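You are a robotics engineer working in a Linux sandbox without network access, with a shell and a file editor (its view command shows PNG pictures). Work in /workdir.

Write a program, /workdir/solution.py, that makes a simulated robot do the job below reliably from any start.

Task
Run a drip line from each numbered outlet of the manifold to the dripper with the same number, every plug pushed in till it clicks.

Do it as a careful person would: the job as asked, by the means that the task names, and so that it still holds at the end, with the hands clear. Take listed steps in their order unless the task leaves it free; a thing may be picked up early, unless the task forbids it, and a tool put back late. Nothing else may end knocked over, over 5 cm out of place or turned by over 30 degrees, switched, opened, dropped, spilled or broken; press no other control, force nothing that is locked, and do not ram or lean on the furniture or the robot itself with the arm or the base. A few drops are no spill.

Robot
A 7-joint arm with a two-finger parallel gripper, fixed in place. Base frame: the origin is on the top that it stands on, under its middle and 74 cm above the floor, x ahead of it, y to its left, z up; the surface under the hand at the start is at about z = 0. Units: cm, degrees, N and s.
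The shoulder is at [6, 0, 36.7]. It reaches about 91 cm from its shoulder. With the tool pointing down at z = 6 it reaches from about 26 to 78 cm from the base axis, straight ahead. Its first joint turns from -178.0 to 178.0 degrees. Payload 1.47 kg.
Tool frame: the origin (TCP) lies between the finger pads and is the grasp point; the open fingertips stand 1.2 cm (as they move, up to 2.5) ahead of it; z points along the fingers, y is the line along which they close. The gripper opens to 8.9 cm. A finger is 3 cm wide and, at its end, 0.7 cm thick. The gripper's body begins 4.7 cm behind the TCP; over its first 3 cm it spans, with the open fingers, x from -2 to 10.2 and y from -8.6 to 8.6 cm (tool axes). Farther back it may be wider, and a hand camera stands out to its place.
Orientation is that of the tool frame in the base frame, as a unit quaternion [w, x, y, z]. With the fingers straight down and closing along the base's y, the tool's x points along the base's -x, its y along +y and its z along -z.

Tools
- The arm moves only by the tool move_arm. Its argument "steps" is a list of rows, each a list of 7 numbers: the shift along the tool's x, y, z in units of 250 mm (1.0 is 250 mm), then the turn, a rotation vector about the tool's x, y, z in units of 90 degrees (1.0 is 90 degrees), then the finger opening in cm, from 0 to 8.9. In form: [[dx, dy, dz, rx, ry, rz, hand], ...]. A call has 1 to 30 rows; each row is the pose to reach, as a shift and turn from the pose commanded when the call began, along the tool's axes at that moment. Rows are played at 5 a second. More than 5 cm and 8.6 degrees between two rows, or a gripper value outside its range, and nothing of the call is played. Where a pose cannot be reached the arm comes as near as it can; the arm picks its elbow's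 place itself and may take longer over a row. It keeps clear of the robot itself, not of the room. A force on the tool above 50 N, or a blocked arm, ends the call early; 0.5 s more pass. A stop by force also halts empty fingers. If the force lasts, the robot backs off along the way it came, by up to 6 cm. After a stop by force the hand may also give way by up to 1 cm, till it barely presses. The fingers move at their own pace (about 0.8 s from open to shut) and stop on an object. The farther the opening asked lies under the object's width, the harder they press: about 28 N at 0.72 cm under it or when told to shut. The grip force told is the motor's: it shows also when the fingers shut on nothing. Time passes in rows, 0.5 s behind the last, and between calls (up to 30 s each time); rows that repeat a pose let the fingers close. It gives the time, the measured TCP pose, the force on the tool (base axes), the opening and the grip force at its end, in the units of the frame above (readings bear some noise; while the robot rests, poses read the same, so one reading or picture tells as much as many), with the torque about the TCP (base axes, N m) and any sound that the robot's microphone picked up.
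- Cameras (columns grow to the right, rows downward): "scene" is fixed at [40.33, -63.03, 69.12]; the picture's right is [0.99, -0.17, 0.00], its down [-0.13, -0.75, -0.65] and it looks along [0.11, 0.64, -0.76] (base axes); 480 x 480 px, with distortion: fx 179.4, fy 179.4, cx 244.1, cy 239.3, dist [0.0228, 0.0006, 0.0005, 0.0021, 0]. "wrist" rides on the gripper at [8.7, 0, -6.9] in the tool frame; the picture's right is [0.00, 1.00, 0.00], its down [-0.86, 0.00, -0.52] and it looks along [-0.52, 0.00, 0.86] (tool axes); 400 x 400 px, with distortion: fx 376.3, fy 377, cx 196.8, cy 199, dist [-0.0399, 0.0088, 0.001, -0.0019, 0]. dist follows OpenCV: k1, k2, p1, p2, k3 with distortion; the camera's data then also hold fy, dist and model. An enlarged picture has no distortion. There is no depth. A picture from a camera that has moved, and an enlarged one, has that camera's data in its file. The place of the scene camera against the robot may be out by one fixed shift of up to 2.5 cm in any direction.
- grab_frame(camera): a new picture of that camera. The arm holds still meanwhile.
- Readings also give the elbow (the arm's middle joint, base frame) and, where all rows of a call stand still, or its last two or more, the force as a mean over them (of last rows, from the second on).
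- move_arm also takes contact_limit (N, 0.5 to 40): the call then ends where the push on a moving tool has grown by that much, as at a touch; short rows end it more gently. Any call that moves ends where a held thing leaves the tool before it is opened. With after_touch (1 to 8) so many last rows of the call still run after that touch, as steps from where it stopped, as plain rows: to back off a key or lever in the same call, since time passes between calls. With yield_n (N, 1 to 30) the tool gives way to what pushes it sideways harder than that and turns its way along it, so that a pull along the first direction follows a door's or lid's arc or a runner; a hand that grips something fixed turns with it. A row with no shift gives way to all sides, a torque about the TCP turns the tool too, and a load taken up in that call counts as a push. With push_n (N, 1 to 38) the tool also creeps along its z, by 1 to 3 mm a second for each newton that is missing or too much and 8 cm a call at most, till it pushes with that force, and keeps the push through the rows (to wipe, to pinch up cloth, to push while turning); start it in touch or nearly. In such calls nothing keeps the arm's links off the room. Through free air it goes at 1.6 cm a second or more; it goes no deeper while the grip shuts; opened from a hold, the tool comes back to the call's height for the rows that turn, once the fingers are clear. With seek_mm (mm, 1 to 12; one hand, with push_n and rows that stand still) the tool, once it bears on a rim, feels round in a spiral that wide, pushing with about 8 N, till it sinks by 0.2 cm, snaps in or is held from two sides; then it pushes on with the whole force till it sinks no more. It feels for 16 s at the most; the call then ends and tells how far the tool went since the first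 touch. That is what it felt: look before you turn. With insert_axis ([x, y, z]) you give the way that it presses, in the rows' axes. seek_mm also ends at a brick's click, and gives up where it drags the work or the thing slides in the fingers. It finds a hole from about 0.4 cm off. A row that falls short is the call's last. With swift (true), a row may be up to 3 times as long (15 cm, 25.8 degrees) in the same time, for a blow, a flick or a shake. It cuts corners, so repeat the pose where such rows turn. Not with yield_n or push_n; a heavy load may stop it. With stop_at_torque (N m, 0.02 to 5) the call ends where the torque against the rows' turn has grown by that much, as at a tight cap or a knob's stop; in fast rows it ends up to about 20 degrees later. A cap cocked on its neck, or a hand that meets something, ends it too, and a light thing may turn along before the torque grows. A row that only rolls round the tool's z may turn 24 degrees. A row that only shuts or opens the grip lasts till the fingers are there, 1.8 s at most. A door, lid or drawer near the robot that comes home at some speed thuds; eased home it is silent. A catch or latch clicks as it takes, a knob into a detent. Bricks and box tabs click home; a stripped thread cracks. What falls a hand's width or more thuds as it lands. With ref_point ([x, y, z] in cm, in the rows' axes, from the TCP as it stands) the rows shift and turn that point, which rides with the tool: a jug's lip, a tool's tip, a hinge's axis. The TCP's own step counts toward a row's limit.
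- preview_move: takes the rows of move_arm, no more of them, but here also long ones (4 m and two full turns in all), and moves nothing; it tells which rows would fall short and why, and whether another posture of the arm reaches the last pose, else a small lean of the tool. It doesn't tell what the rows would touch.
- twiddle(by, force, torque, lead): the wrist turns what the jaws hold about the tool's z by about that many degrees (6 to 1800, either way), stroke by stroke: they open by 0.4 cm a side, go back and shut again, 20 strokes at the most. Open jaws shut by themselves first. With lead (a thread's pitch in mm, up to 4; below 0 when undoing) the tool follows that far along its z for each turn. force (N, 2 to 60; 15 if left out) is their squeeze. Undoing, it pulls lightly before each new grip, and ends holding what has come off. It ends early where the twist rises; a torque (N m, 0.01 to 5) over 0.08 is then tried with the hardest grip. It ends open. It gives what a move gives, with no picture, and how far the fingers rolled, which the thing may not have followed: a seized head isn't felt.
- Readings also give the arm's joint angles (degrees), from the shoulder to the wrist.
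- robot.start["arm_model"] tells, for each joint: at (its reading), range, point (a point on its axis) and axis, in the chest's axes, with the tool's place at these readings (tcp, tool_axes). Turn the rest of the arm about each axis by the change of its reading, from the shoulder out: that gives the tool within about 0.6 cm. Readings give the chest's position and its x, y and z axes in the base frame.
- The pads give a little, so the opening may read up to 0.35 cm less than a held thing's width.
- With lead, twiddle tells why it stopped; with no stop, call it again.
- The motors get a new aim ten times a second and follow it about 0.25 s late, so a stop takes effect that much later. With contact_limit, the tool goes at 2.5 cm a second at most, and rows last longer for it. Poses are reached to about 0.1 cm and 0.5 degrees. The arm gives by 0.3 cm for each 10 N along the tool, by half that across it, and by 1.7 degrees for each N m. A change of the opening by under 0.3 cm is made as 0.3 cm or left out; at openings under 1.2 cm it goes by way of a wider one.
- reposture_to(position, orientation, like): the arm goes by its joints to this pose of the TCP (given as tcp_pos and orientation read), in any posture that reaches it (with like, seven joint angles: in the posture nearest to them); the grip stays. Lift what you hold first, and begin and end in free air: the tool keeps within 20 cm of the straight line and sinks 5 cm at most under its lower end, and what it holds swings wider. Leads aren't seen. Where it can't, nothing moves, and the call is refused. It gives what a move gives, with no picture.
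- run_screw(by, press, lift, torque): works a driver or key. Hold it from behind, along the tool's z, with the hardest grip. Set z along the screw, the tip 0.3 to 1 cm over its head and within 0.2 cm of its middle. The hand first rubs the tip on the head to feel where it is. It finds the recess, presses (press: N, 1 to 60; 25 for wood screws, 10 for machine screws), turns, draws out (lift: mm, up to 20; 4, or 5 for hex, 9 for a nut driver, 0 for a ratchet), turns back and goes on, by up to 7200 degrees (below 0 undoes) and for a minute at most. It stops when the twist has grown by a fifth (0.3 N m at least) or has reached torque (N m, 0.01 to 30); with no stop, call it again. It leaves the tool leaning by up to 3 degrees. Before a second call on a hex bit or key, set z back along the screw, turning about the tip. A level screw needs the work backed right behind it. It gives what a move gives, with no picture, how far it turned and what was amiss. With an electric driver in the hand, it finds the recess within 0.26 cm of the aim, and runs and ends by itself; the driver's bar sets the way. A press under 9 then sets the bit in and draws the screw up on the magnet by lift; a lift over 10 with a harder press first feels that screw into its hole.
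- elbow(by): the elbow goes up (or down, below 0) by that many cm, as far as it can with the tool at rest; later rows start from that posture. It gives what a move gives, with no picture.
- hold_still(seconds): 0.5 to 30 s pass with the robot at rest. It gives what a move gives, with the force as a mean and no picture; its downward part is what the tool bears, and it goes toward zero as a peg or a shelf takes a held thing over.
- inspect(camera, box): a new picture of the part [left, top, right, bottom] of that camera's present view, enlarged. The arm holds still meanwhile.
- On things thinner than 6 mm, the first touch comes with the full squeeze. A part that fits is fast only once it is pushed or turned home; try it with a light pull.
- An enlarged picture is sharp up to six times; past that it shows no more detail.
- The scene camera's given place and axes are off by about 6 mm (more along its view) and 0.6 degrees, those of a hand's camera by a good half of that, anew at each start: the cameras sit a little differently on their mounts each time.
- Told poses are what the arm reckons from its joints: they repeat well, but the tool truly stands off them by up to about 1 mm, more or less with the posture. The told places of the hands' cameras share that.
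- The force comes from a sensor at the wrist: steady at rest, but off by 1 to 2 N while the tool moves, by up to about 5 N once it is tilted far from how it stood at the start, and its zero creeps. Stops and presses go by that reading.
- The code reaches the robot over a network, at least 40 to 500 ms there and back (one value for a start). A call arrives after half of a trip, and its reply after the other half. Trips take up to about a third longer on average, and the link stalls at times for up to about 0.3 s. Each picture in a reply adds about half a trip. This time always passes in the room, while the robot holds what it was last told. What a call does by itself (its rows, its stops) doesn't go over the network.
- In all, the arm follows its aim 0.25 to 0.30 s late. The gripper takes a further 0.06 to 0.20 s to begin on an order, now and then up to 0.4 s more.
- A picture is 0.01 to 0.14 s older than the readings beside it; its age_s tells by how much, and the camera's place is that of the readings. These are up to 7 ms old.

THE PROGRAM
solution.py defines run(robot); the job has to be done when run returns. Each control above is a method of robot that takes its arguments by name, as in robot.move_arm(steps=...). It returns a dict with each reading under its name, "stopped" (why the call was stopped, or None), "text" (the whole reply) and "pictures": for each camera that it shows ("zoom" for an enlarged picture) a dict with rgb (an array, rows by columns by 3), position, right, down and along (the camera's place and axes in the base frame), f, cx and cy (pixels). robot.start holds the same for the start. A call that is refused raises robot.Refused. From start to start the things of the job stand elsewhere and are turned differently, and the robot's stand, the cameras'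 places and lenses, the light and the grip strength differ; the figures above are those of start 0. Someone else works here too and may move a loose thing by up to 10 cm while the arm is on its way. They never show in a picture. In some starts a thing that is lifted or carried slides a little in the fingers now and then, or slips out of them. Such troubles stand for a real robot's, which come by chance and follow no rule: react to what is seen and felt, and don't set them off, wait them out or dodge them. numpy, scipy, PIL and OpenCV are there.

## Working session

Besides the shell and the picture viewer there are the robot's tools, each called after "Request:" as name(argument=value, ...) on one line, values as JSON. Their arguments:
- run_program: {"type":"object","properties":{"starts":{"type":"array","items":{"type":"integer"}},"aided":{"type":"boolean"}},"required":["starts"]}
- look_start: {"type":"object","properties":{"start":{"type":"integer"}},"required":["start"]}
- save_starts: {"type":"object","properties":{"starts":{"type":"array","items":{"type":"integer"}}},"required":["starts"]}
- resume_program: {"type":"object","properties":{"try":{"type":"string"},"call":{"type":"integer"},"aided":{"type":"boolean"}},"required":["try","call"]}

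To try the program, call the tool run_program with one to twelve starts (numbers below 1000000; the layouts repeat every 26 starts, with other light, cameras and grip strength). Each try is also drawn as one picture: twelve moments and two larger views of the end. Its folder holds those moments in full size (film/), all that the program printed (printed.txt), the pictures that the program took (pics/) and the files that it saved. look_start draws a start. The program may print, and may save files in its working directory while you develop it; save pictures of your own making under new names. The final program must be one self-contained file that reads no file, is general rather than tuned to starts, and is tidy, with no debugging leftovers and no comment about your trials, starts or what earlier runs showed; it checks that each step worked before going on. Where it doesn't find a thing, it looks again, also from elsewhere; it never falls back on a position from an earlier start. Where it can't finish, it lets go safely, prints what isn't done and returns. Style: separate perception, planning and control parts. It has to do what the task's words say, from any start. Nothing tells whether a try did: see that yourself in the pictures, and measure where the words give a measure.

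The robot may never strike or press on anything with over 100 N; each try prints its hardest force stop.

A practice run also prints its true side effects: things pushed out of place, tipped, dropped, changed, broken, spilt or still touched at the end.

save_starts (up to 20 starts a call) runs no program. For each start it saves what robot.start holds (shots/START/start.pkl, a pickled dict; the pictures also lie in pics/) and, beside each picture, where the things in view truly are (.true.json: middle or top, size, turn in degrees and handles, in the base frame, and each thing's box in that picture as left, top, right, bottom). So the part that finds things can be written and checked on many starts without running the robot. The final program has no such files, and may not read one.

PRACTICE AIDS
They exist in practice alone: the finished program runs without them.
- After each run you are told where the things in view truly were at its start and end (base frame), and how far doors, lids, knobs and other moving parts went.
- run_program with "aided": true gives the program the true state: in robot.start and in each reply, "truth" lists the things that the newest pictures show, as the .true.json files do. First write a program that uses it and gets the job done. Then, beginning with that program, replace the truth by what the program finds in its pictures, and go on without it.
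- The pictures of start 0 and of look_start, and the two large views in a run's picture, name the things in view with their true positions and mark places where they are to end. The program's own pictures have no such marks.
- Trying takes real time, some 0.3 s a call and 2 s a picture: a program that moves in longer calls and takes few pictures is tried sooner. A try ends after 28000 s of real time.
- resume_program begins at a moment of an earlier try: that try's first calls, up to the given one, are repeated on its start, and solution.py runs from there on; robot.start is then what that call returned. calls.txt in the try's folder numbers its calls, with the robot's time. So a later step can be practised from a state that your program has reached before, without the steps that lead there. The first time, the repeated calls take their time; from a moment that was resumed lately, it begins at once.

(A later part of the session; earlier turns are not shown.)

View /workdir/runs/023_start1001/film.png

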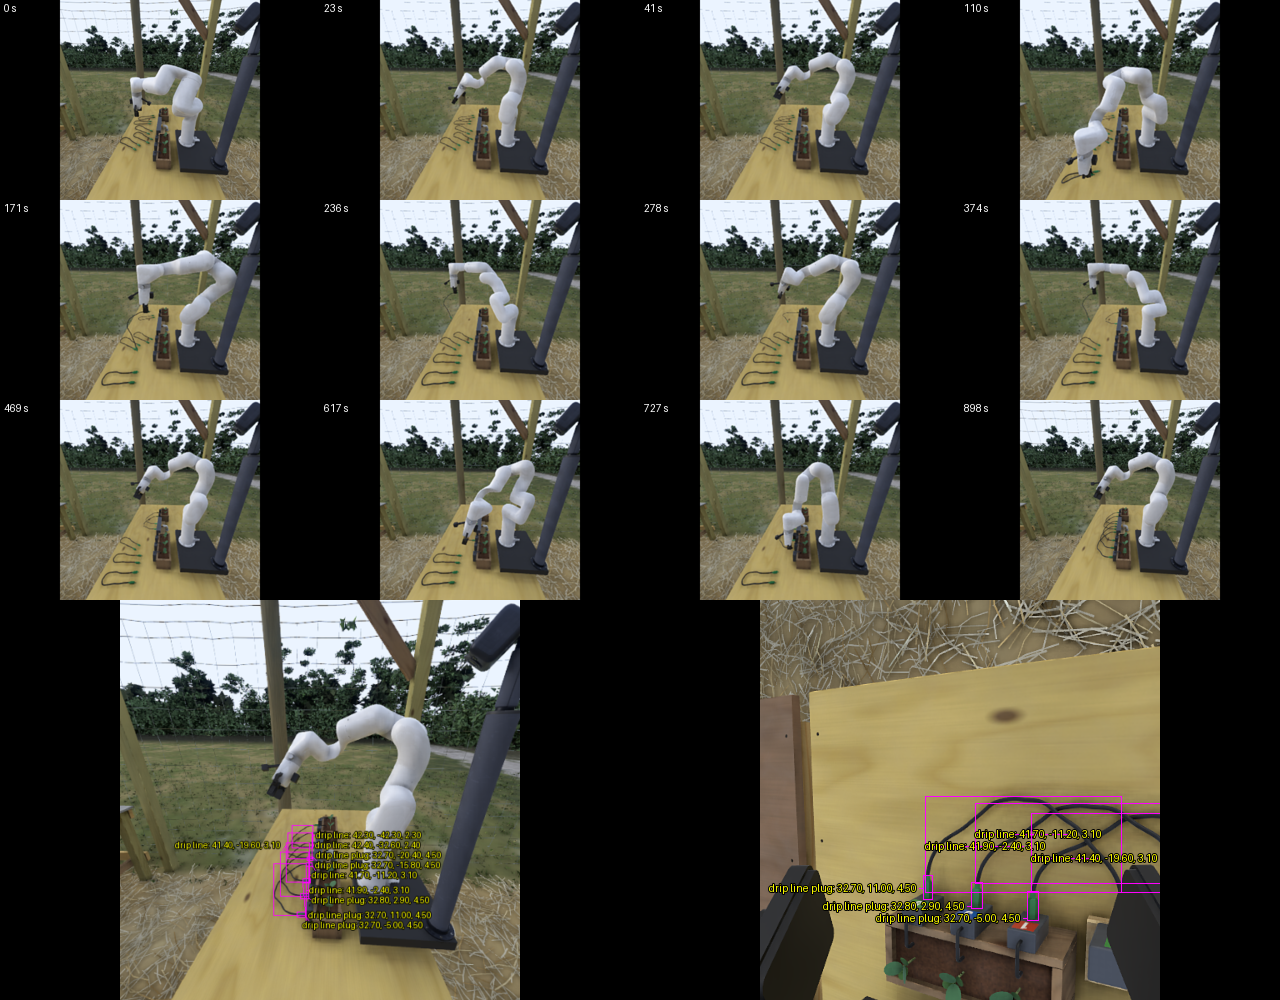

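```bash
cd /workdir; sed -n 1,520p solution.py
```

```text
"""Run a drip line from each outlet of the manifold to the dripper with the same number.

The hand camera reads the numbered sockets and pairs them up. The pairs are then worked off along
their row. Before each move the program maps the table and follows the lines on it. A line is taken
by one plug, lifted clear of the others and laid out toward its first socket; its free plug then
goes to the partner. Each plug is lined up with its hole by sight and pushed until it clicks.
Loose lines that a new one would bury are put aside first.

Lengths are in cm, angles in degrees and forces in N, all in the base frame unless told otherwise.
"""
from dataclasses import dataclass
from itertools import combinations, product

import cv2
import numpy as np
from scipy.optimize import least_squares
from scipy.spatial import cKDTree
from scipy.spatial.transform import Rotation

# ======================================================================================
# Dimensions of the robot and of the parts
# ======================================================================================

SHOULDER = np.array([6.0, 0.0, 36.7])
ARM_LENGTH = 64.9                   # shoulder to wrist centre, stretched
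WRIST_BACK, WRIST_SIDE = 24.7, 7.6  # wrist centre from the TCP: against the tool's z, and across it
WIDE_OPEN = 8.9
FINGER_REACH = 2.53                 # fingertips ahead of the TCP at small openings
FINGER_WIDTH = 3.0
FINGER_THICKNESS = 0.8
CAMERA_PLACE = np.array([8.7, 0.0, -7.0])   # tool frame
CAMERA_TILT = 31.14                 # between the camera's axis and the tool's z
CAMERA_AXES = Rotation.from_euler("YZ", [-CAMERA_TILT, 90], degrees=True).as_matrix()
FINGER_CORNER = (0.32, 0.13)        # slopes to the side and down beyond which wide open fingers show
MARK_GAP = 6.0                      # opening at which the fingertips serve as calibration marks
MARK = np.array([1.59, 3.75, 1.93])         # outer fingertip corner at that opening, tool frame

PLUG_LENGTH = 4.6
PLUG_RADIUS = 0.7
PLUG_PROFILE = ((-2.3, 0.14), (-1.35, 0.2), (-1.3, 0.6), (1.1, 0.65), (1.15, 0.45), (2.3, 0.38))
SEATED_DEPTH = 1.05                 # middle of a clicked plug in front of the socket's face
TIP_RADIUS = 0.16
TAIL_MARK = 0.22                    # over the axis, where the tube is seen to leave the plug
TUBE_RADIUS = 0.28
TUBE_LENGTH = 38.0                  # between the tails of a line's two plugs
LABEL_WIDTH = 2.85
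HOLE_BELOW_LABEL = 2.68
RING_RADIUS = 0.305                 # of the white ring round a hole
STRIP_DEPTH = 35.0                  # of the table in front of the sockets
STRIP_BEYOND = 27.0                 # of the table past the ends of their row
UP = np.array([0.0, 0.0, 1.0])
LEFT = np.array([0.0, 1.0, 0.0])


# ======================================================================================
# Geometry
# ======================================================================================

def unit(v):
    return v / np.linalg.norm(v, axis=-1, keepdims=True)


def heading(yaw):
    """The level unit vector at this angle from the base's x."""
    return np.array([np.cos(np.radians(yaw)), np.sin(np.radians(yaw)), 0.0])


def yaw_of(v):
    return float(np.degrees(np.arctan2(v[1], v[0])))


def wrap(angle):
    return (angle + 180.0) % 360.0 - 180.0


def turn_vector(matrix):
    return Rotation.from_matrix(matrix).as_rotvec(degrees=True)


def turn_matrix(vector):
    return Rotation.from_rotvec(vector, degrees=True).as_matrix()


def tool_axes(yaw, pitch=0.0, roll=0.0):
    """Fingers down and the tool's x along yaw; pitch leans the fingers to -x, roll to its left."""
    lean = Rotation.from_euler("ZXY", [yaw, roll, pitch], degrees=True).as_matrix()
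    return lean @ np.diag([1.0, -1.0, -1.0])


class View:
    """A picture of the hand camera, with the poses of the camera and of the tool.

    mount is how far the camera truly sits from its told place, in the tool frame.
    """

    def __init__(self, picture, mount):
        self.rgb = np.asarray(picture["rgb"], np.float32)
        u, _, vt = np.linalg.svd(np.array([picture["right"], picture["down"], picture["along"]]).T)
        self.axes = u @ vt
        self.tool = self.axes @ CAMERA_AXES.T
        self.tcp = np.asarray(picture["position"], float) - self.tool @ CAMERA_PLACE
        self.origin = self.from_tool(CAMERA_PLACE + mount)
        self.focal = np.array([picture["f"], picture.get("fy") or picture["f"]], float)
        self.centre = np.array([picture["cx"], picture["cy"]], float)
        dist = picture.get("dist")
        self.dist = np.zeros(5) if dist is None else np.asarray(dist, float)

    def from_tool(self, points):
        return self.tcp + points @ self.tool.T

    def project(self, points):
        local = (np.asarray(points, float) - self.origin) @ self.axes
        x, y = (np.clip(local[..., k] / np.maximum(local[..., 2], 1e-3), -2, 2) for k in (0, 1))
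        k1, k2, p1, p2 = self.dist[:4]
        r2 = x * x + y * y
        radial = 1 + k1 * r2 + k2 * r2 * r2
        bent = np.stack([x * radial + 2 * p1 * x * y + p2 * (r2 + 2 * x * x),
                         y * radial + 2 * p2 * x * y + p1 * (r2 + 2 * y * y)], -1)
        return bent * self.focal + self.centre

    def ray(self, pixels):
        pixels = np.asarray(pixels, float)
        matrix = np.array([[self.focal[0], 0, self.centre[0]], [0, self.focal[1], self.centre[1]], [0, 0, 1]])
        flat = cv2.undistortPoints(pixels.reshape(-1, 1, 2), matrix, self.dist).reshape(-1, 2)
        return unit(np.c_[flat, np.ones(len(flat))] @ self.axes.T).reshape(pixels.shape[:-1] + (3,))

    def on_plane(self, pixels, point, normal):
        ray = self.ray(pixels)
        return self.origin + ray * (((point - self.origin) @ normal) / (ray @ normal))[..., None]

    def sample(self, points):
        """Colours at a grid of points in the room."""
        pixels = self.project(points).astype(np.float32)
        return cv2.remap(self.rgb, pixels, None, cv2.INTER_CUBIC, borderMode=cv2.BORDER_REPLICATE)

    def margin(self, points):
        """How many pixels the points lie inside the picture, and outside the wide open fingers."""
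        pixels = self.project(points)
        inside = np.minimum(pixels, np.array(self.rgb.shape[1::-1]) - 1 - pixels).min(-1)
        x, y = np.moveaxis((pixels - self.centre) / self.focal, -1, 0)
        return np.minimum(inside, self.focal[0] * np.maximum(FINGER_CORNER[0] - np.abs(x), FINGER_CORNER[1] - y))


def meet(origins, rays):
    """The point nearest to all the rays."""
    across = np.eye(3) - rays[:, :, None] * rays[:, None, :]
    return np.linalg.solve(across.sum(0), np.einsum("nij,nj->i", across, origins))


def patch_grid(centre, right, up, half_width, half_height, step):
    """Points of a flat patch, laid out as the pixels of a picture."""
    across = np.arange(-half_width, half_width + step / 2, step)
    down = np.arange(half_height, -half_height - step / 2, -step)
    return centre + across[None, :, None] * right + down[:, None, None] * up


# ======================================================================================
# Perception: the hand camera's mount
# ======================================================================================

def fingertip_template(side, whole, zoom):
    """Edge filter for a fingertip's outline: all of it, or only its outer corner."""
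    v, u = np.mgrid[-5 * zoom:28 * zoom + 1, -36 * zoom:36 * zoom + 1] / zoom
    inward = -side * u
    depth = np.minimum(v, (inward + 0.42 * v) / np.hypot(1, 0.42))
    if whole:
        depth = np.minimum(depth, 25 + 0.15 * v - inward)
    soft, band = (1.5, 4.0) if whole else (0.5, 2.0)
    weight = -np.clip(depth / soft, -1, 1) * np.exp(-(depth / band) ** 2) * (v < 24) * (whole | (inward < 14))
    return (weight / np.where(weight > 0, weight[weight > 0].sum(), -weight[weight < 0].sum())).astype(np.float32)


def find_fingertip(brightness, side, guess):
    """Pixel of a fingertip's outer corner, and the contrast of its edges."""
    zoom = 4
    padded = np.pad(brightness, 70, mode="edge")
    left, top = int(guess[0]) - 62, int(guess[1]) - 35
    window = padded[top + 70:top + 165, left + 70:left + 194]
    window = cv2.resize(window, None, fx=zoom, fy=zoom, interpolation=cv2.INTER_CUBIC)
    rough = cv2.matchTemplate(window, fingertip_template(side, True, zoom), cv2.TM_CCORR)
    near = cv2.circle(np.zeros(rough.shape, np.uint8), cv2.minMaxLoc(rough)[3], 3 * zoom, 1, -1)
    fine = cv2.matchTemplate(window, fingertip_template(side, False, zoom), cv2.TM_CCORR)
    _, contrast, _, best = cv2.minMaxLoc(fine, near)
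    return np.array([left + 36, top + 5]) + (np.array(best) + 0.5) / zoom - 0.5, contrast


def mount_from_fingers(views):
    """The camera's true place against that of the views, from the fingertips at MARK_GAP, or None.

    The views differ only in their background, so their brightest pixels show the bare fingers.
    """
    view = views[-1]
    brightness = np.max([v.rgb[..., 0] / np.median(v.rgb[..., 0]) for v in views], axis=0)
    marks = view.from_tool(np.array([MARK * [1, side, 1] for side in (-1, 1)]))
    found = [find_fingertip(brightness, side, guess) for side, guess in zip((-1, 1), view.project(marks))]
    pixels = np.array([pixel for pixel, _ in found])
    if min(contrast for _, contrast in found) < 0.25 or abs(pixels[0, 1] - pixels[1, 1]) > 4:
        return None
    return (meet(marks, view.ray(pixels)) - view.origin) @ view.tool


# ======================================================================================
# Perception: numbered sockets
# ======================================================================================

LABEL_COLOURS = {
    "red": lambda r, g, b: r - g,
    "yellow": lambda r, g, b: np.minimum(r, g) - b,
    "blue": lambda r, g, b: b - r,
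    "green": lambda r, g, b: 1.5 * (g - np.maximum(r, b)),
    "white": lambda r, g, b: np.minimum(np.minimum(r, g), b) - 70,
}


@dataclass
class Sighting:
    """One label in one picture."""
    colour: str
    origin: np.ndarray
    ray: np.ndarray
    place: np.ndarray       # rough, from the label's apparent size
    digit: np.ndarray       # the squared-up digit, zero mean and unit norm
    quality: float


@dataclass(eq=False)
class Socket:
    colour: str
    digit: np.ndarray
    hole: np.ndarray
    normal: np.ndarray      # out of the face
    filled: bool = False
    clicked: bool = False
    proven: bool = False    # its line was clearly seen to lead to its partner
    pushes: int = 0         # on the plug that is in it

    def out(self, distance):
        return self.hole + distance * self.normal

    def empty(self):
        self.filled, self.clicked, self.proven, self.pushes = False, False, False, 0


def read_label(view, colour, hull):
    """A Sighting if the convex outline is that of an upright label with a digit on a dark face."""
    if not 200 < cv2.contourArea(hull) < 4000 or hull.min() < 3 or hull.max() > len(view.rgb) - 4:
        return None
    rays = view.ray(hull)
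    if rays[:, 0].max() > -0.2:
        return None
    slopes = rays[:, 1:] / -rays[:, :1]
    distance = LABEL_WIDTH / np.ptp(slopes[:, 0])
    moments = cv2.moments((slopes * distance).astype(np.float32))
    height = np.ptp(slopes[:, 1]) * distance
    fill = moments["m00"] / (LABEL_WIDTH * height)
    offset = np.array([-distance, moments["m10"] / moments["m00"], moments["m01"] / moments["m00"]])
    place = view.origin + offset
    if fill < 0.92 or not 0.7 < height / LABEL_WIDTH < 1.05 or not 3.5 < place[2] < 12:
        return None
    strength = LABEL_COLOURS[colour]
    inside = view.sample(patch_grid(place, heading(90), UP, 1.0, 0.95, 0.1))
    face = view.sample(patch_grid(place - 1.85 * UP, heading(90), UP, 0.8, 0.2, 0.1)).mean((0, 1))
    paper = np.median(inside[:, [0, 1, -2, -1]], axis=(0, 1))
    ink = strength(*inside.transpose(2, 0, 1))
    right_colour = strength(*paper) >= max(other(*paper) for other in LABEL_COLOURS.values())
    grey_face = strength(*face) < 0.45 * strength(*paper) and np.ptp(face) < 0.45 * face.max()
    if not (right_colour and grey_face and 0.1 < np.mean(ink < 0.55 * strength(*paper)) < 0.6):
        return None
    digit = ink - ink.mean()
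    return Sighting(colour, view.origin, unit(offset), place, digit / np.linalg.norm(digit), fill)


def patch_outlines(mask, zoom):
    """Outlines of the label-sized patches in an enlarged mask, also two by two: a digit may split a label."""
    contours, _ = cv2.findContours(mask.astype(np.uint8), cv2.RETR_EXTERNAL, cv2.CHAIN_APPROX_SIMPLE)
    hulls = [((cv2.convexHull(contour) + 0.5) / zoom - 0.5).astype(np.float32) for contour in contours]
    hulls = [hull for hull in hulls if 50 < cv2.contourArea(hull) < 4000]
    split = [(a, b) for a, b in combinations(hulls, 2) if np.linalg.norm(a.mean(0) - b.mean(0)) < 32]
    return hulls + [cv2.convexHull(np.vstack(halves)) for halves in split]


def find_labels(view):
    """All labels in a picture taken from the front."""
    zoom = 3
    smooth = cv2.resize(cv2.GaussianBlur(view.rgb, (0, 0), 0.6), None, fx=zoom, fy=zoom, interpolation=cv2.INTER_CUBIC)
    found = []
    for colour, strength in LABEL_COLOURS.items():
        level = strength(*smooth.transpose(2, 0, 1))
        for threshold in (30, 45, 60, 80, 100, 125):
            outlines = patch_outlines(level > threshold, zoom)
            found += filter(None, (read_label(view, colour, outline[:, 0]) for outline in outlines))
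    labels = []
    for sighting in sorted(found, key=lambda s: -s.quality):
        if all(np.linalg.norm(sighting.ray - other.ray) > 0.04 for other in labels):
            labels.append(sighting)
    return labels


def group_sightings(sightings):
    """The sightings, in one list for each label."""
    groups = []
    for sighting in sorted(sightings, key=lambda s: -s.quality):
        for group in groups:
            if group[0].colour == sighting.colour and np.linalg.norm(group[0].place - sighting.place) < 10:
                group.append(sighting)
                break
        else:
            groups.append([sighting])
    return groups


def socket_under(label, group):
    digit = np.mean([sighting.digit for sighting in group], axis=0)
    return Socket(group[0].colour, digit / np.linalg.norm(digit), label - HOLE_BELOW_LABEL * UP, heading(0))


def locate_sockets(sightings):
    """Sockets, ordered along y. A label that was seen from one side only counts if it fits into the row."""
    sockets, one_sided = [], []
    for group in group_sightings(sightings):
        origins, rays = np.array([s.origin for s in group]), np.array([s.ray for s in group])
        if (rays @ rays.T).min() < np.cos(np.radians(8)):
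            sockets.append(socket_under(meet(origins, rays), group))
        else:
            one_sided.append(group)
    if len(sockets) > 2:
        straighten_row(sockets)
        for group in one_sided:
            best = group[0]
            near = min(sockets, key=lambda socket: np.linalg.norm(socket.hole - best.place))
            label = best.origin + best.ray * ((near.hole - best.origin) @ near.normal) / (best.ray @ near.normal)
            if abs(label[2] - HOLE_BELOW_LABEL - near.hole[2]) < 0.6 and np.linalg.norm(label - best.place) < 7:
                sockets.append(socket_under(label, group))
        straighten_row(sockets)
    return sorted(sockets, key=lambda s: s.hole[1])


def straighten_row(sockets):
    """Give the sockets the direction of their row, and smooth those that lie in it."""
    holes = np.array([s.hole for s in sockets])
    slope = np.median([(a[0] - b[0]) / (a[1] - b[1]) for a, b in combinations(holes, 2) if abs(a[1] - b[1]) > 2])
    normal = unit(np.array([1.0, -slope, 0.0]))
    depth, height = np.median(holes @ normal), np.median(holes[:, 2])
    for socket in sockets:
        socket.normal = normal
        off = (socket.hole @ normal - depth) * normal + (socket.hole[2] - height) * UP
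        if np.linalg.norm(off) < 0.8:
            socket.hole = socket.hole - off


def pair_sockets(sockets):
    """Pairs of sockets whose labels bear the same digit on the same colour."""
    likeness = [(np.sum(a.digit * b.digit), a, b) for a, b in combinations(sockets, 2) if a.colour == b.colour]
    pairs, used = [], set()
    for score, a, b in sorted(likeness, key=lambda item: -item[0]):
        if score > 0.5 and a not in used and b not in used:
            pairs.append((a, b))
            used |= {a, b}
    return pairs


# ======================================================================================
# Perception: plugs and lines on the table
# ======================================================================================

def disc(radius):
    return cv2.getStructuringElement(cv2.MORPH_ELLIPSE, (2 * radius + 1, 2 * radius + 1))


class TableMap:
    """The table from above, as shares of green plug and of black tube in each cell.

    All views must have been taken from one place. Things are mapped to where they appear on a
    level plane at the height of a lying plug.
    """

    def __init__(self, views, low, high, step):
        self.low, self.step, self.eye = np.array(low, float), step, views[0].origin
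        x, y = (np.arange(low[k], high[k], step) for k in (0, 1))
        grid = np.stack(np.broadcast_arrays(x[:, None], y[None, :], PLUG_RADIUS), -1)
        margins = np.array([view.margin(grid) for view in views])
        shares = np.array([self.shares(view.sample(grid)) for view in views])
        best = np.take_along_axis(shares, margins.argmax(0)[None, None], 0)[0]
        self.green, self.tube, self.open = (best * (margins.max(0) > 0)).astype(np.float32)

    def shares(self, rgb):
        """Plug, tube and bare top, each from 0 to 1, judged against the top's own colour nearby."""
        rgb = cv2.GaussianBlur(rgb, (0, 0), 0.7)
        top = cv2.GaussianBlur(rgb[..., 0], (0, 0), 0.2 / self.step)
        top = cv2.morphologyEx(top, cv2.MORPH_CLOSE, disc(round(1.6 / self.step)))
        top = np.maximum(cv2.GaussianBlur(top, (0, 0), 0.3 / self.step), 1.0)
        bright = rgb[..., 0] >= np.percentile(rgb[..., 0], 60)
        red, green, _ = np.median(rgb[bright], axis=0)
        hue = (rgb[..., 1] / green - rgb[..., 0] / red) * red / np.maximum(top, 0.6 * red)
        plug = np.clip((hue - 0.1) / 0.25, 0, 1) * (rgb[..., 1] > 1.15 * rgb[..., 2])
        dark = 1 - rgb[..., 0] / top + 2 * np.minimum(hue, 0)
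        tube = np.clip((dark - 0.3) / 0.35, 0, 1) * (1 - plug)
        return plug, tube, np.clip((top / red - 0.45) / 0.2, 0, 1)

    def cell(self, points):
        """(column, row) of level points."""
        return ((np.asarray(points)[..., :2] - self.low) / self.step)[..., ::-1]

    def point(self, cell):
        return self.low + np.asarray(cell)[..., ::-1] * self.step

    def at(self, layer, points):
        """A layer's values at level points; zero off the map."""
        cells = np.rint(self.cell(points)).astype(int)
        inside = (cells >= 0).all(-1) & (cells < layer.shape[::-1]).all(-1)
        cells = np.where(inside[..., None], cells, 0)
        return layer[cells[..., 1], cells[..., 0]] * inside

    def erase(self, layer, corners):
        cv2.fillConvexPoly(layer, np.rint(self.cell(np.array(corners))).astype(np.int32), 0)

    def appears(self, point):
        """Where a raised point shows on the map."""
        return (self.eye + (point - self.eye) * (self.eye[2] - PLUG_RADIUS) / (self.eye[2] - point[2]))[:2]


@dataclass(eq=False)
class Plug:
    """A plug as it shows on a TableMap; yaw points from its tip to its tail."""
    middle: np.ndarray
    yaw: float
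    cover: float = 1.0      # the share of its outline that is green
    misfit: float = 0.0     # cm² by which the green cells differ from that outline
    socket: Socket = None   # where it sits, if it isn't loose

    def along(self, distance):
        return self.middle + distance * heading(self.yaw)[:2]


def plug_outline(along, across, soft):
    """1 inside a plug, 0 outside, for points given along and across its axis."""
    half_width = np.interp(along, *zip(*PLUG_PROFILE))
    depth = np.minimum(half_width - np.abs(across), PLUG_LENGTH / 2 - np.abs(along))
    return np.clip(0.5 + depth / soft, 0, 1)


def plug_frame(points, middle, yaw):
    offset = points - middle
    return offset @ heading(yaw)[:2], offset @ heading(yaw + 90)[:2]


def match_plug(green, tube, step):
    """Cell, yaw and score of the best plug, with its tube behind it, in two windows of a map."""
    reach = round(3.6 / step)
    points = np.stack(np.mgrid[-reach:reach + 1, -reach:reach + 1], -1) * step
    best = (None, 0.0, -1.0)
    for yaw in range(-180, 180, 10):
        along, across = plug_frame(points, 0.0, yaw)
        body = plug_outline(along, across, 0.25)
        rim = cv2.dilate(body, disc(round(0.35 / step))) - body
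        stub = (np.abs(across) < 0.25) * ((along > 2.5) & (along < 3.5))
        score = cv2.filter2D(green, -1, (body - 0.35 * rim) / body.sum(), borderType=cv2.BORDER_CONSTANT)
        score += cv2.filter2D(tube, -1, 0.2 * stub / stub.sum(), borderType=cv2.BORDER_CONSTANT)
        _, top, _, cell = cv2.minMaxLoc(score)
        if top > best[2]:
            best = (np.array(cell), float(yaw), top)
    return best


def refine_plug(table, green, middle, yaw):
    """The plug whose outline fits the green cells round a rough pose best."""
    span = np.arange(-3.0, 3.01, table.step)
    points = table.point(np.rint(table.cell(middle + np.stack(np.meshgrid(span, span), -1).reshape(-1, 2))))
    along, across = plug_frame(points, middle, yaw)
    points = points[(np.abs(along) < 2.9) & (np.abs(across) < 1.0)]
    seen, hidden = table.at(green, points), table.at(table.tube, points)

    def misfit(pose):
        model = plug_outline(*plug_frame(points, pose[:2], pose[2]), 0.3)
        return (model - seen) * np.where(model > seen, 1 - 0.6 * hidden, 1.0)

    fit = least_squares(misfit, np.r_[middle, yaw], x_scale=[1, 1, 30], diff_step=1e-4, max_nfev=15)
    model = plug_outline(*plug_frame(points, fit.x[:2], fit.x[2]), 0.3)
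    return Plug(fit.x[:2], wrap(fit.x[2]), float(model @ seen / max(model.sum(), 1e-6)), 2 * fit.cost * table.step ** 2)


def erase_plug(table, layer, plug, half_width=0.85):
    corners = [plug.along(along) + across * heading(plug.yaw + 90)[:2]
               for along, across in ((-2.6, -0.4), (-1.5, -half_width), (2.5, -half_width),
                                     (2.5, half_width), (-1.5, half_width), (-2.6, 0.4))]
    table.erase(layer, corners)


def erase_labels(table, layer, sockets):
    for socket in sockets:
        side = np.cross(UP, socket.normal)
        table.erase(layer, [table.appears(socket.hole + across * side + up * UP)
                            for across, up in ((-2, 1.0), (2, 1.0), (2, 6.0), (-2, 6.0))])


def find_seated_plug(table, green, socket):
    """The plug in a socket as it shows on the map, or None if it is gone."""
    middle, tail = (table.appears(socket.out(SEATED_DEPTH + along)) for along in (0.0, PLUG_LENGTH / 2))
    yaw = yaw_of(tail - middle)
    rough = tail - PLUG_LENGTH / 2 * heading(yaw)[:2]
    plug = refine_plug(table, green, rough, yaw)
    if plug.cover < 0.55 or np.linalg.norm(plug.middle - rough) > 1.3 or abs(wrap(plug.yaw - yaw)) > 25:
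        return None
    plug.socket = socket
    return plug


def find_plugs(table, green):
    """Loose plugs in a green layer of the map; the layer is used up."""
    plugs = []
    patches = cv2.dilate((green > 0.5).astype(np.uint8), disc(round(0.5 / table.step)))
    boxes = cv2.connectedComponentsWithStats(patches)[2]
    pad = round(1.5 / table.step)
    for left, top, width, height, _ in boxes[1:]:
        corner = np.maximum([left - pad, top - pad], 0)
        window = np.s_[corner[1]:top + height + pad, corner[0]:left + width + pad]
        for _ in range(6):
            if green[window].sum() * table.step ** 2 < 1.5:
                break
            cell, yaw, score = match_plug(green[window], table.tube[window], table.step)
```

```bash
cd /workdir; sed -n 520,1020p solution.py
```

```text
            cell, yaw, score = match_plug(green[window], table.tube[window], table.step)
            if score < 0.4:
                break
            plug = refine_plug(table, green, table.point(cell + corner), yaw)
            erase_plug(table, green, plug)
            if plug.cover > 0.4:
                plugs.append(plug)
    return plugs


@dataclass(eq=False)
class Line:
    """A way that a tube may take on the map, from the tail of one plug to that of another."""
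    ends: tuple
    path: np.ndarray
    cost: float

    def other(self, plug):
        return self.ends[1] if plug is self.ends[0] else self.ends[0]

    def path_from(self, plug):
        return self.path if plug is self.ends[0] else self.path[::-1]


TRACE_STEP = 0.75
TRACE_TURNS = np.arange(-36.0, 36.1, 6.0)


def miss_layer(table):
    """The cost of a tube passing each cell: none on a tube, a little where it could be hidden."""
    tube = cv2.GaussianBlur(table.tube, (0, 0), 0.17 / table.step)
    hidden = np.maximum(cv2.dilate(table.green, disc(1)), 1 - table.open)
    return np.minimum(np.clip(1.5 * (0.85 - tube), 0, None), 1.3 - 1.05 * hidden).astype(np.float32)


def follow_tube(table, miss, plug, length):
    """Beam search along the tube behind a plug. For each step: places, yaws, costs and parents."""
    side = heading(plug.yaw + 90)[:2]
    places = np.repeat(plug.along(PLUG_LENGTH / 2) + np.array([[-0.15], [0.0], [0.15]]) * side, 3, axis=0)
    yaws, bends, costs = plug.yaw + np.tile([-6.0, 0.0, 6.0], 3), np.zeros(9), np.zeros(9)
    steps = [(places, yaws, costs, None)]
    for _ in range(round(length / TRACE_STEP)):
        parents = np.repeat(np.arange(len(costs)), len(TRACE_TURNS))
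        turns = np.tile(TRACE_TURNS, len(costs))
        yaws = yaws[parents] + turns
        stride = TRACE_STEP * np.stack([np.cos(np.radians(yaws)), np.sin(np.radians(yaws))], -1)
        missed = sum(1.3 - table.at(1.3 - miss, places[parents] + share * stride) for share in (0.5, 1.0)) / 2
        costs = costs[parents] + missed + (turns / 36) ** 2 + 0.5 * ((turns - bends[parents]) / 36) ** 2
        places = places[parents] + stride
        order = np.argsort(costs)
        order = order[costs[order] < costs[order[0]] + 7]
        bins = np.rint(np.c_[places[order] / 0.2, yaws[order] % 360 / 9]).astype(np.int64) @ [1 << 22, 1 << 8, 1]
        keep = order[np.sort(np.unique(bins, return_index=True)[1])][:1200]
        places, yaws, bends, costs = places[keep], yaws[keep], turns[keep], costs[keep]
        steps.append((places, yaws, costs, parents[keep]))
    return steps


def find_loose_plugs(table, green, miss):
    """The plugs in a green layer, each the way round that fits best and has a tube at its tail."""
    found, plugs = find_plugs(table, green.copy()), []
    for plug in found:
        own = green.copy()
        for other in found:
            if other is not plug:
                erase_plug(table, own, other, PLUG_RADIUS)
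        both = (plug, refine_plug(table, own, plug.along(0.5), plug.yaw + 180))
        plugs.append(min(both, key=lambda way: follow_tube(table, miss, way, 7.5)[-1][2].min() + 2 * way.misfit))
    return plugs


def path_to(steps, count, index):
    path = []
    for places, _, _, parents in steps[count::-1]:
        path.append(places[index])
        index = None if parents is None else parents[index]
    return np.array(path[::-1])


def apparent_length(table, a, b):
    """A tube that hangs from sockets is nearer to the camera and looks longer."""
    height = (TUBE_RADIUS, 1.3, 3.0)[(a.socket is not None) + (b.socket is not None)]
    return TUBE_LENGTH * (table.eye[2] - PLUG_RADIUS) / (table.eye[2] - height)


def lines_between(table, steps, a, b):
    """The cheapest ways, of about the right length, by which the search from a arrives at b."""
    tail, lines = b.along(PLUG_LENGTH / 2), []
    for count in range(len(steps) * 2 // 3, len(steps)):
        places, yaws, costs, _ = steps[count]
        short, aside = plug_frame(places, tail, b.yaw)
        error = np.abs(count * TRACE_STEP + short - apparent_length(table, a, b))
        arrival = (aside / 0.35) ** 2 + (wrap(yaws - b.yaw - 180) / 30) ** 2
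        total = costs + arrival + np.minimum((error / 1.3) ** 2, 1.5 * error)
        total[(np.abs(short - 0.2) > TRACE_STEP / 2) | (np.abs(aside) > 0.8)] = np.inf
        best = int(np.argmin(total))
        if np.isfinite(total[best]):
            lines.append(Line((a, b), path_to(steps, count, best), float(total[best])))
    distinct = []
    for line in sorted(lines, key=lambda item: item.cost):
        if all(cKDTree(other.path).query(line.path)[0].max() > 1.0 for other in distinct):
            distinct.append(line)
    return distinct[:2]


def trace_lines(table, searches, expected):
    """Which plugs belong together: ways to explain the tubes on the map, the best one first.

    Each is a (cost, lines) pair. expected holds pairs of sockets that were joined on purpose.
    """
    plugs = list(searches)
    options = [line for a in plugs for b in plugs if a is not b for line in lines_between(table, searches[a], a, b)]
    for line in options:
        line.cost -= 4.0 * ({end.socket for end in line.ends} in expected)
    cells = np.argwhere((table.tube * table.open)[::2, ::2] > 0.8) * 2
    marks = table.point(cells[:, ::-1])
    dense = {line: np.concatenate([line.path, (line.path[1:] + line.path[:-1]) / 2]) for line in options}
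    covers = {line: cKDTree(dense[line]).query(marks, distance_upper_bound=1)[0] < 0.42 for line in options}
    worth = 1.2 * (2 * table.step) ** 2
    solutions = []

    def extend(free, lines, cost, covered):
        if not free:
            solutions.append((cost - worth * covered.sum(), lines))
            return
        fitting = [line for line in options if free[0] in line.ends and line.other(free[0]) in free]
        for line in sorted(fitting, key=lambda item: item.cost)[:5]:
            rest = [plug for plug in free if plug not in line.ends]
            extend(rest, lines + [line], cost + line.cost, covered | covers[line])
        extend(free[1:], lines, cost + 4.0, covered)

    extend(plugs, [], 0.0, np.zeros(len(marks), bool))
    return sorted(solutions, key=lambda item: item[0])


@dataclass
class Scene:
    """What lies on the table: all plugs, and the ways to join them by lines, the best one first."""
    table: TableMap
    plugs: list
    readings: list
    stubs: dict             # for each plug, the first stretch of its tube

    @property
    def lines(self):

    @property
    def strays(self):
        """Loose plugs whose tube couldn't be followed to its other end."""
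        return [plug for plug in self.plugs if plug.socket is None and self.line_of(plug) is None]

    @property
    def loose_lines(self):
        """For each line that isn't seen to stick in a socket, the plugs that belong to it."""
        traced = [line.ends for line in self.lines if all(end.socket is None for end in line.ends)]
        return traced + [(plug,) for plug in self.strays]

    def plug_in(self, socket):
        return next((plug for plug in self.plugs if plug.socket is socket), None)

    def line_of(self, plug, lines=None):
        return next((line for line in (self.lines if lines is None else lines) if plug in line.ends), None)

    def mate(self, plug, lines=None):
        """The plug at the other end of this one's line, or None."""
        line = self.line_of(plug, lines)
        return line and line.other(plug)

    def certainty(self, plug):
        """How much worse the best reading is that gives this plug another mate."""
        best = self.mate(plug)
        rivals = (cost - self.readings[0][0] for cost, lines in self.readings if self.mate(plug, lines) is not best)
        return next(rivals, np.inf) if best else 0.0

    def path(self, plug):
        """The tube behind a plug, as far as it was followed."""
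        line = self.line_of(plug)
        return line.path_from(plug) if line else self.stubs[plug]

    def bend(self, plug):
        """1 if the line curves to the left from this plug's tail, -1 if to the right, else 0."""
        if self.line_of(plug):
            turn = np.sum(wrap(np.diff([yaw_of(step) for step in np.diff(self.path(plug), axis=0)])))
            return int(np.sign(turn)) if 40 < abs(turn) < 270 else 0
        offsets = [other.middle - plug.middle for other in self.strays if other is not plug]
        return int(np.sign(min(offsets, key=np.linalg.norm) @ heading(plug.yaw + 90)[:2])) if offsets else 0


def read_scene(views, sockets, pairs):
    """Map the strip of table in front of the sockets, find the plugs and follow the lines."""
    holes = np.array([socket.hole for socket in sockets])
    face = np.median(holes[:, 0])
    low = [face - 6, holes[:, 1].min() - STRIP_BEYOND]
    high = [face + STRIP_DEPTH + 12, holes[:, 1].max() + STRIP_BEYOND]
    table = TableMap(views, low, high, 0.125)
    erase_labels(table, table.green, sockets)
    green, miss = table.green.copy(), miss_layer(table)
    seated = list(filter(None, (find_seated_plug(table, green, socket) for socket in sockets if socket.filled)))
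    for plug in seated:
        erase_plug(table, green, plug, 1.0)
    green[round((STRIP_DEPTH + 7) / table.step):] = 0
    loose = sorted(find_loose_plugs(table, green, miss), key=lambda plug: plug.misfit - plug.cover)
    plugs = (seated + loose)[:len(sockets) + 2]
    searches = {plug: follow_tube(table, miss, plug, 1.22 * TUBE_LENGTH) for plug in plugs}
    stubs = {plug: path_to(steps, 18, np.argmin(steps[18][2])) for plug, steps in searches.items()}
    joined = [set(pair) for pair in pairs if all(socket.filled for socket in pair)]
    return Scene(table, plugs, trace_lines(table, searches, joined), stubs)


def read_spot(view, place, sockets):
    """A fine map of the table round a place."""
    table = TableMap([view], place[:2] - 6.0, place[:2] + 6.0, 0.08)
    erase_labels(table, table.green, sockets)
    return table


def find_again(table, plug):
    """The loose plug on a fine map that is where this one was seen, or None."""
    near = [found for found in find_loose_plugs(table, table.green, miss_layer(table))
            if np.linalg.norm(found.middle - plug.middle) < 2.5 and abs(wrap(found.yaw - plug.yaw)) < 35]
    return min(near, key=lambda found: np.linalg.norm(found.middle - plug.middle), default=None)

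# ======================================================================================
# Perception: close range
# ======================================================================================

def find_hole(view, socket):
    """The middle of the white ring round a socket's hole, or None."""
    step, side = 0.025, np.cross(UP, socket.normal)
    grid = patch_grid(socket.hole, side, UP, 1.1, 1.3, step)
    white = view.sample(grid).min(-1)
    half = 19
    off_ring = np.abs(np.hypot(*np.mgrid[-half:half + 1, -half:half + 1]) * step - RING_RADIUS)
    ring, round_it = (np.exp(-((off_ring - off) / 0.03) ** 2) for off in (0.0, 0.09))
    kernel = (ring / ring.sum() - round_it / round_it.sum()).astype(np.float32)
    score = cv2.matchTemplate(np.minimum(white, 3 * np.median(white)), kernel, cv2.TM_CCORR)
    _, best, _, (column, row) = cv2.minMaxLoc(score)
    if best < 0.45 * np.median(white):
        return None
    ray = unit(grid[row + half, column + half] - view.origin)
    return view.origin + ray * ((socket.hole - view.origin) @ ray)


def plug_ends(view, middle, axis):
    """Pixels of the tip and of the tail of the plug between the fingers, or None.

    The tail is sought on the plug's axis alone, where its tube hides any other plug behind it.
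    The tip is sought in the bright part alone, since a hole near it takes on a dark green.
    """
    red, green, blue = cv2.GaussianBlur(view.rgb, (0, 0), 1.2).transpose(2, 0, 1)
    mask = ((green > 1.4 * red + 5) & (green > 1.15 * blue)).astype(np.uint8)
    mask = cv2.morphologyEx(cv2.morphologyEx(mask, cv2.MORPH_OPEN, disc(2)), cv2.MORPH_CLOSE, np.ones((9, 1)))
    scale = view.focal[0] / np.linalg.norm(middle - view.origin)
    column, row = view.project(middle + PLUG_LENGTH / 2 * axis)
    aside = np.abs(np.arange(mask.shape[1]) - column) / scale
    if aside.min() > 0.05:
        return None
    core = np.r_[False, mask[:, aside < 0.07].mean(1) > 0.5, False]
    runs = np.flatnonzero(np.diff(core)).reshape(-1, 2)
    runs = runs[(runs[:, 1] - runs[:, 0] > 1.8 * scale) & (runs[:, 1] > row + 1.5 * scale)]
    if not len(runs):
        return None
    first, last = runs[0]
    _, labels = cv2.connectedComponents(mask * (aside < 0.8))
    plug = labels == labels[(first + last) // 2, aside < 0.07].max()
    bright = (plug & (green > 0.47 * np.percentile(green[plug], 75))).astype(np.uint8)
    rows, columns = np.nonzero(cv2.morphologyEx(bright, cv2.MORPH_OPEN, disc(2)))
    if first == 0 or not len(rows) or rows.max() >= len(mask) - 1:
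        return None
    tip = np.array([columns[rows > rows.max() - 0.15 * scale].mean(), rows.max() + 0.5])
    return tip, np.array([column, first - 0.5])


@dataclass
class Hold:
    """A plug in the fingers: its middle in the tool frame, and the angle by which its tip hangs down."""
    middle: np.ndarray
    dip: float = 0.0

    @property
    def axis(self):
        """From the tip to the tail."""
        return heading(self.dip)[[0, 2, 1]] * [1, 1, -1]

    @property
    def tip(self):
        return self.middle - PLUG_LENGTH / 2 * self.axis

    def marks(self):
        """The two points that plug_ends sees."""
        top = np.cross([0.0, 1.0, 0.0], self.axis)
        return np.array([self.tip + TIP_RADIUS * top, self.tip + PLUG_LENGTH * self.axis + TAIL_MARK * top])


def measure_hold(view, taken, touching=None):
    """How the plug sits in the fingers, or None if it isn't seen there.

    One picture leaves the distance open. That follows from how the plug was taken off the table
    or, if its tip is touching a socket's face, from that face.
    """
    ends = plug_ends(view, view.from_tool(taken.middle), view.tool @ taken.axis)
    if ends is None:
        return None

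    def misfit(pose):
        hold = Hold(pose[:3], pose[3])
        seen = (view.project(view.from_tool(hold.marks())) - ends).ravel()[[0, 1, 3]] / 1.5
        raised = taken.middle[2] - hold.middle[2] - 1.2 * abs(hold.axis[2])
        doubts = np.array([(hold.middle[0] - taken.middle[0]) / 0.12, raised / 0.1, hold.dip / 4])
        face = 0.0 if touching is None else (view.from_tool(hold.tip) - touching.hole) @ touching.normal / 0.03
        return np.r_[seen, np.sign(doubts) * np.sqrt(2 * np.log1p(doubts ** 2 / 2)), face]

    fits = [least_squares(misfit, np.r_[taken.middle - up * UP, 0.5], x_scale=[1, 1, 1, 20], max_nfev=60)
            for up in (0.0, 0.8)]
    pose = min(fits, key=lambda fit: fit.cost).x
    return Hold(pose[:3], float(pose[3]))


def tip_miss(view, hold, socket):
    """How far from the hole's middle the plug meets the face that it touches, or None."""
    ends = plug_ends(view, view.from_tool(hold.middle), view.tool @ hold.axis)
    if ends is None:
        return None
    meets = view.on_plane(ends[0], socket.hole, socket.normal) + TIP_RADIUS * view.tool[:, 2]
    return float(np.linalg.norm(meets - socket.hole))


def seat_depth(view, socket):
    """How far the middle of a released plug stands out from its socket, or None if it isn't there."""
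    ends = plug_ends(view, socket.out(SEATED_DEPTH), socket.normal)
    if ends is None:
        return None
    top = unit(np.cross(view.tool[:, 1], socket.normal))
    tail = view.on_plane(ends[1], socket.hole + TAIL_MARK * top, top)
    depth = (tail - socket.hole) @ socket.normal - PLUG_LENGTH / 2
    return float(depth) if 0.5 < depth < 2.3 else None

# ======================================================================================
# Planning: poses
# ======================================================================================

GRIP_DEPTH = 2.0        # a held plug's axis ahead of the TCP
CARRY_HEIGHT = 10.0     # of the TCP: the fingertips pass over plugged-in lines
FREE_HEIGHT = 18.5      # of the TCP: the hand passes over everything
HANG_HEIGHT = 39.0      # of the TCP: a line that is held by one plug hangs clear of the others
OVERVIEW_PLACE = np.array([20.0, 0.0, 50.0])    # from the foot of the row's middle
STAND_OFF = 1.2         # of a held plug's tip from the face, where the hole is looked at
RELEASE_GAP = 4.4       # wide enough that a springy tube doesn't wedge between the fingers


def reach_left(tcp, axes):
    """By how much the arm could still stretch at this pose."""
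    wrist = tcp - WRIST_BACK * axes[:, 2] - SHOULDER
    along = wrist @ axes[:, 2]
    return ARM_LENGTH - np.hypot(along, np.linalg.norm(wrist - along * axes[:, 2]) - WRIST_SIDE)


def camera_pose(eye, axes):
    return eye - axes @ CAMERA_PLACE, axes


def front_pose(target, distance, elevation):
    """A view of a point from the side away from the robot, swung round as far as reach needs."""
    for swing in range(0, 61, 5):
        axes = tool_axes(-np.sign(target[1]) * swing, 90 - elevation - CAMERA_TILT)
        pose = camera_pose(target - distance * axes @ CAMERA_AXES[:, 2], axes)
        if reach_left(*pose) > 4:
            break
    return pose


def overview_poses(sockets, shift):
    """Three views from one place that pan along the strip of table in front of the sockets."""
    holes = np.array([socket.hole for socket in sockets])
    middle = np.r_[(holes.min(0) + holes.max(0))[:2] / 2, 0.0]
    eye = middle + OVERVIEW_PLACE + shift - 3 * np.sign(middle[1]) * LEFT
    back = np.degrees(np.arctan2(eye[0] - middle[0] + 5, eye[2])) - 21
    pan = np.degrees(np.arctan2(-shift[1], eye[2])) / 2
    return [camera_pose(eye, tool_axes(0, back - CAMERA_TILT, pan + roll)) for roll in (-28, 0, 28)]


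def spot_pose(place, yaw):
    """A view from low and right above a place, with the hand turned as it will take hold there."""
    eye = np.r_[place[:2], 28.0]
    for pitch in range(-17, -50, -4):
        tcp, axes = camera_pose(eye, tool_axes(yaw, pitch))
        if reach_left(tcp, axes) > 2:
            break
    else:
        tcp, axes = camera_pose(eye, tool_axes(yaw_of(eye - SHOULDER), -CAMERA_TILT))
    wrist = (tcp - WRIST_BACK * axes[:, 2] - SHOULDER) * [1, 1, 0]
    return tcp + unit(wrist) * max(0.0, 17 - np.linalg.norm(wrist)), axes


def socket_axes(socket):
    """The hand's orientation at a socket: upright, or rolled about the plug as far as reach needs."""
    for roll in range(0, 40, 2):
        axes = tool_axes(yaw_of(socket.normal), 0, np.sign(socket.hole[1]) * roll)
        if reach_left(socket.out(5.0) - GRIP_DEPTH * axes[:, 2], axes) > 3:
            break
    return axes


def entry_pose(socket, hold, clearance):
    """The pose that puts the held plug on the socket's axis, its tip short of the face."""
    dip = np.clip(hold.dip - np.clip(hold.dip, -1.5, 1.5), -4, 15)
    axes = socket_axes(socket) @ turn_matrix([0, -dip, 0])
    return socket.out(clearance) - axes @ hold.tip, axes


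def within_reach(tcp, axes):
    """This pose, moved along the table toward the robot as far as reach needs."""
    while reach_left(tcp, axes) < 2.5 and abs(tcp[1]) > 1:
        tcp = tcp - np.sign(tcp[1]) * LEFT
    return tcp, axes


def hang_path(tcp, axes, place, yaw, face):
    """Poses that lift a line clear of the table, turn the hand to yaw and take it over a place."""
    return [within_reach(np.r_[tcp[:2], 25.0], axes),
            within_reach(np.array([max(tcp[0], face + 8), tcp[1], HANG_HEIGHT]), tool_axes(yaw)),
            within_reach(np.r_[place[:2], HANG_HEIGHT], tool_axes(yaw))]


def fit_to_enter(hold):
    """Whether a plug held like this can be pushed home before the fingers meet the face."""
    return -1.9 < hold.middle[0] < -0.45 and -0.3 < hold.middle[2] < 2.55 and -12 < hold.dip < 18


# ======================================================================================
# Planning: where to take hold
# ======================================================================================

@dataclass
class Grasp:
    tcp: np.ndarray
    axes: np.ndarray
    gap: float
    blocked: float          # cm² of tubes where the fingers come down; they make for a shallow grip
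    hold: Hold = None


def area_under(table, layer, middle, yaw, along, across):
    """The area of a layer within two strips, mirrored about a line through middle."""
    step = 0.1
    a, b = np.arange(along[0], along[1], step), np.arange(across[0], across[1], step)
    points = middle + a[:, None, None] * heading(yaw)[:2] + np.r_[b, -b][None, :, None] * heading(yaw + 90)[:2]
    return float(np.sum(table.at(layer, points) > 0.7)) * step ** 2


def other_plugs(table, plug):
    green = table.green.copy()
    erase_plug(table, green, plug, 1.0)
    return green


def clutter(table, plug, path):
    """All that lies on the table, but for this plug and this much of its tube."""
    layer = np.maximum(other_plugs(table, plug), table.tube)
    cv2.polylines(layer, [np.rint(table.cell(path)).astype(np.int32)], False, 0, round(1.0 / table.step))
    return layer


def hand_fits(tcp, axes, gap, sockets):
    """Whether the hand, down at the table, keeps off the row of sockets and the plugs in it."""
    for socket in sockets:
        local = socket.normal @ axes
        body = min(-2.2 * local[0], 10.2 * local[0]) - 6.0 * abs(local[1]) - 4.7 * local[2]
        fingers = -1.6 * abs(local[0]) - (gap / 2 + 2.5) * abs(local[1])
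        offset = tcp - socket.hole
        if abs(offset @ np.cross(UP, socket.normal)) < 12 and offset @ socket.normal + min(body, fingers) < 0.15:
            return False
        if socket.filled:
            spine = (socket.out(np.linspace(0, 4.5, 10)[:, None]) - tcp) @ axes
            if np.any((np.abs(spine[:, 0]) < 2.3) & (np.abs(spine[:, 1]) < gap / 2 + 3.2)):
                return False
    return True


def plug_pose(middle, yaw, back):
    """The hand round a lying plug, this far behind its middle, and how it will hold it; or None."""
    for roll in (0, 3, 6):
        axes = tool_axes(yaw, 0, roll * np.sign((middle - SHOULDER[:2]) @ heading(yaw + 90)[:2]))
        hold = Hold(np.array([-back, 0.0, GRIP_DEPTH + 0.025 * roll]))
        tcp = np.r_[middle, PLUG_RADIUS] - axes @ hold.middle
        if reach_left(tcp, axes) > 1.2:
            return tcp, axes, hold
    return None


def plug_grasp(table, plug, sockets):
    """The best way to take a loose plug from above, or None if it is covered or out of the hand's way."""
    if abs(plug.yaw) > 125 or area_under(table, table.tube, plug.middle, plug.yaw, (-1.1, 1.5), (0.05, 0.3)) > 0.1:
        return None
    green, best = other_plugs(table, plug), None
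    for gap, back in product((2.3, 1.9), (1.0, 1.2, 0.8, 1.45)):
        pose = plug_pose(plug.middle, plug.yaw, back)
        if pose is None or not hand_fits(*pose[:2], gap, sockets):
            continue
        along = (back - FINGER_WIDTH / 2 - 0.1, back + FINGER_WIDTH / 2 + 0.15)
```

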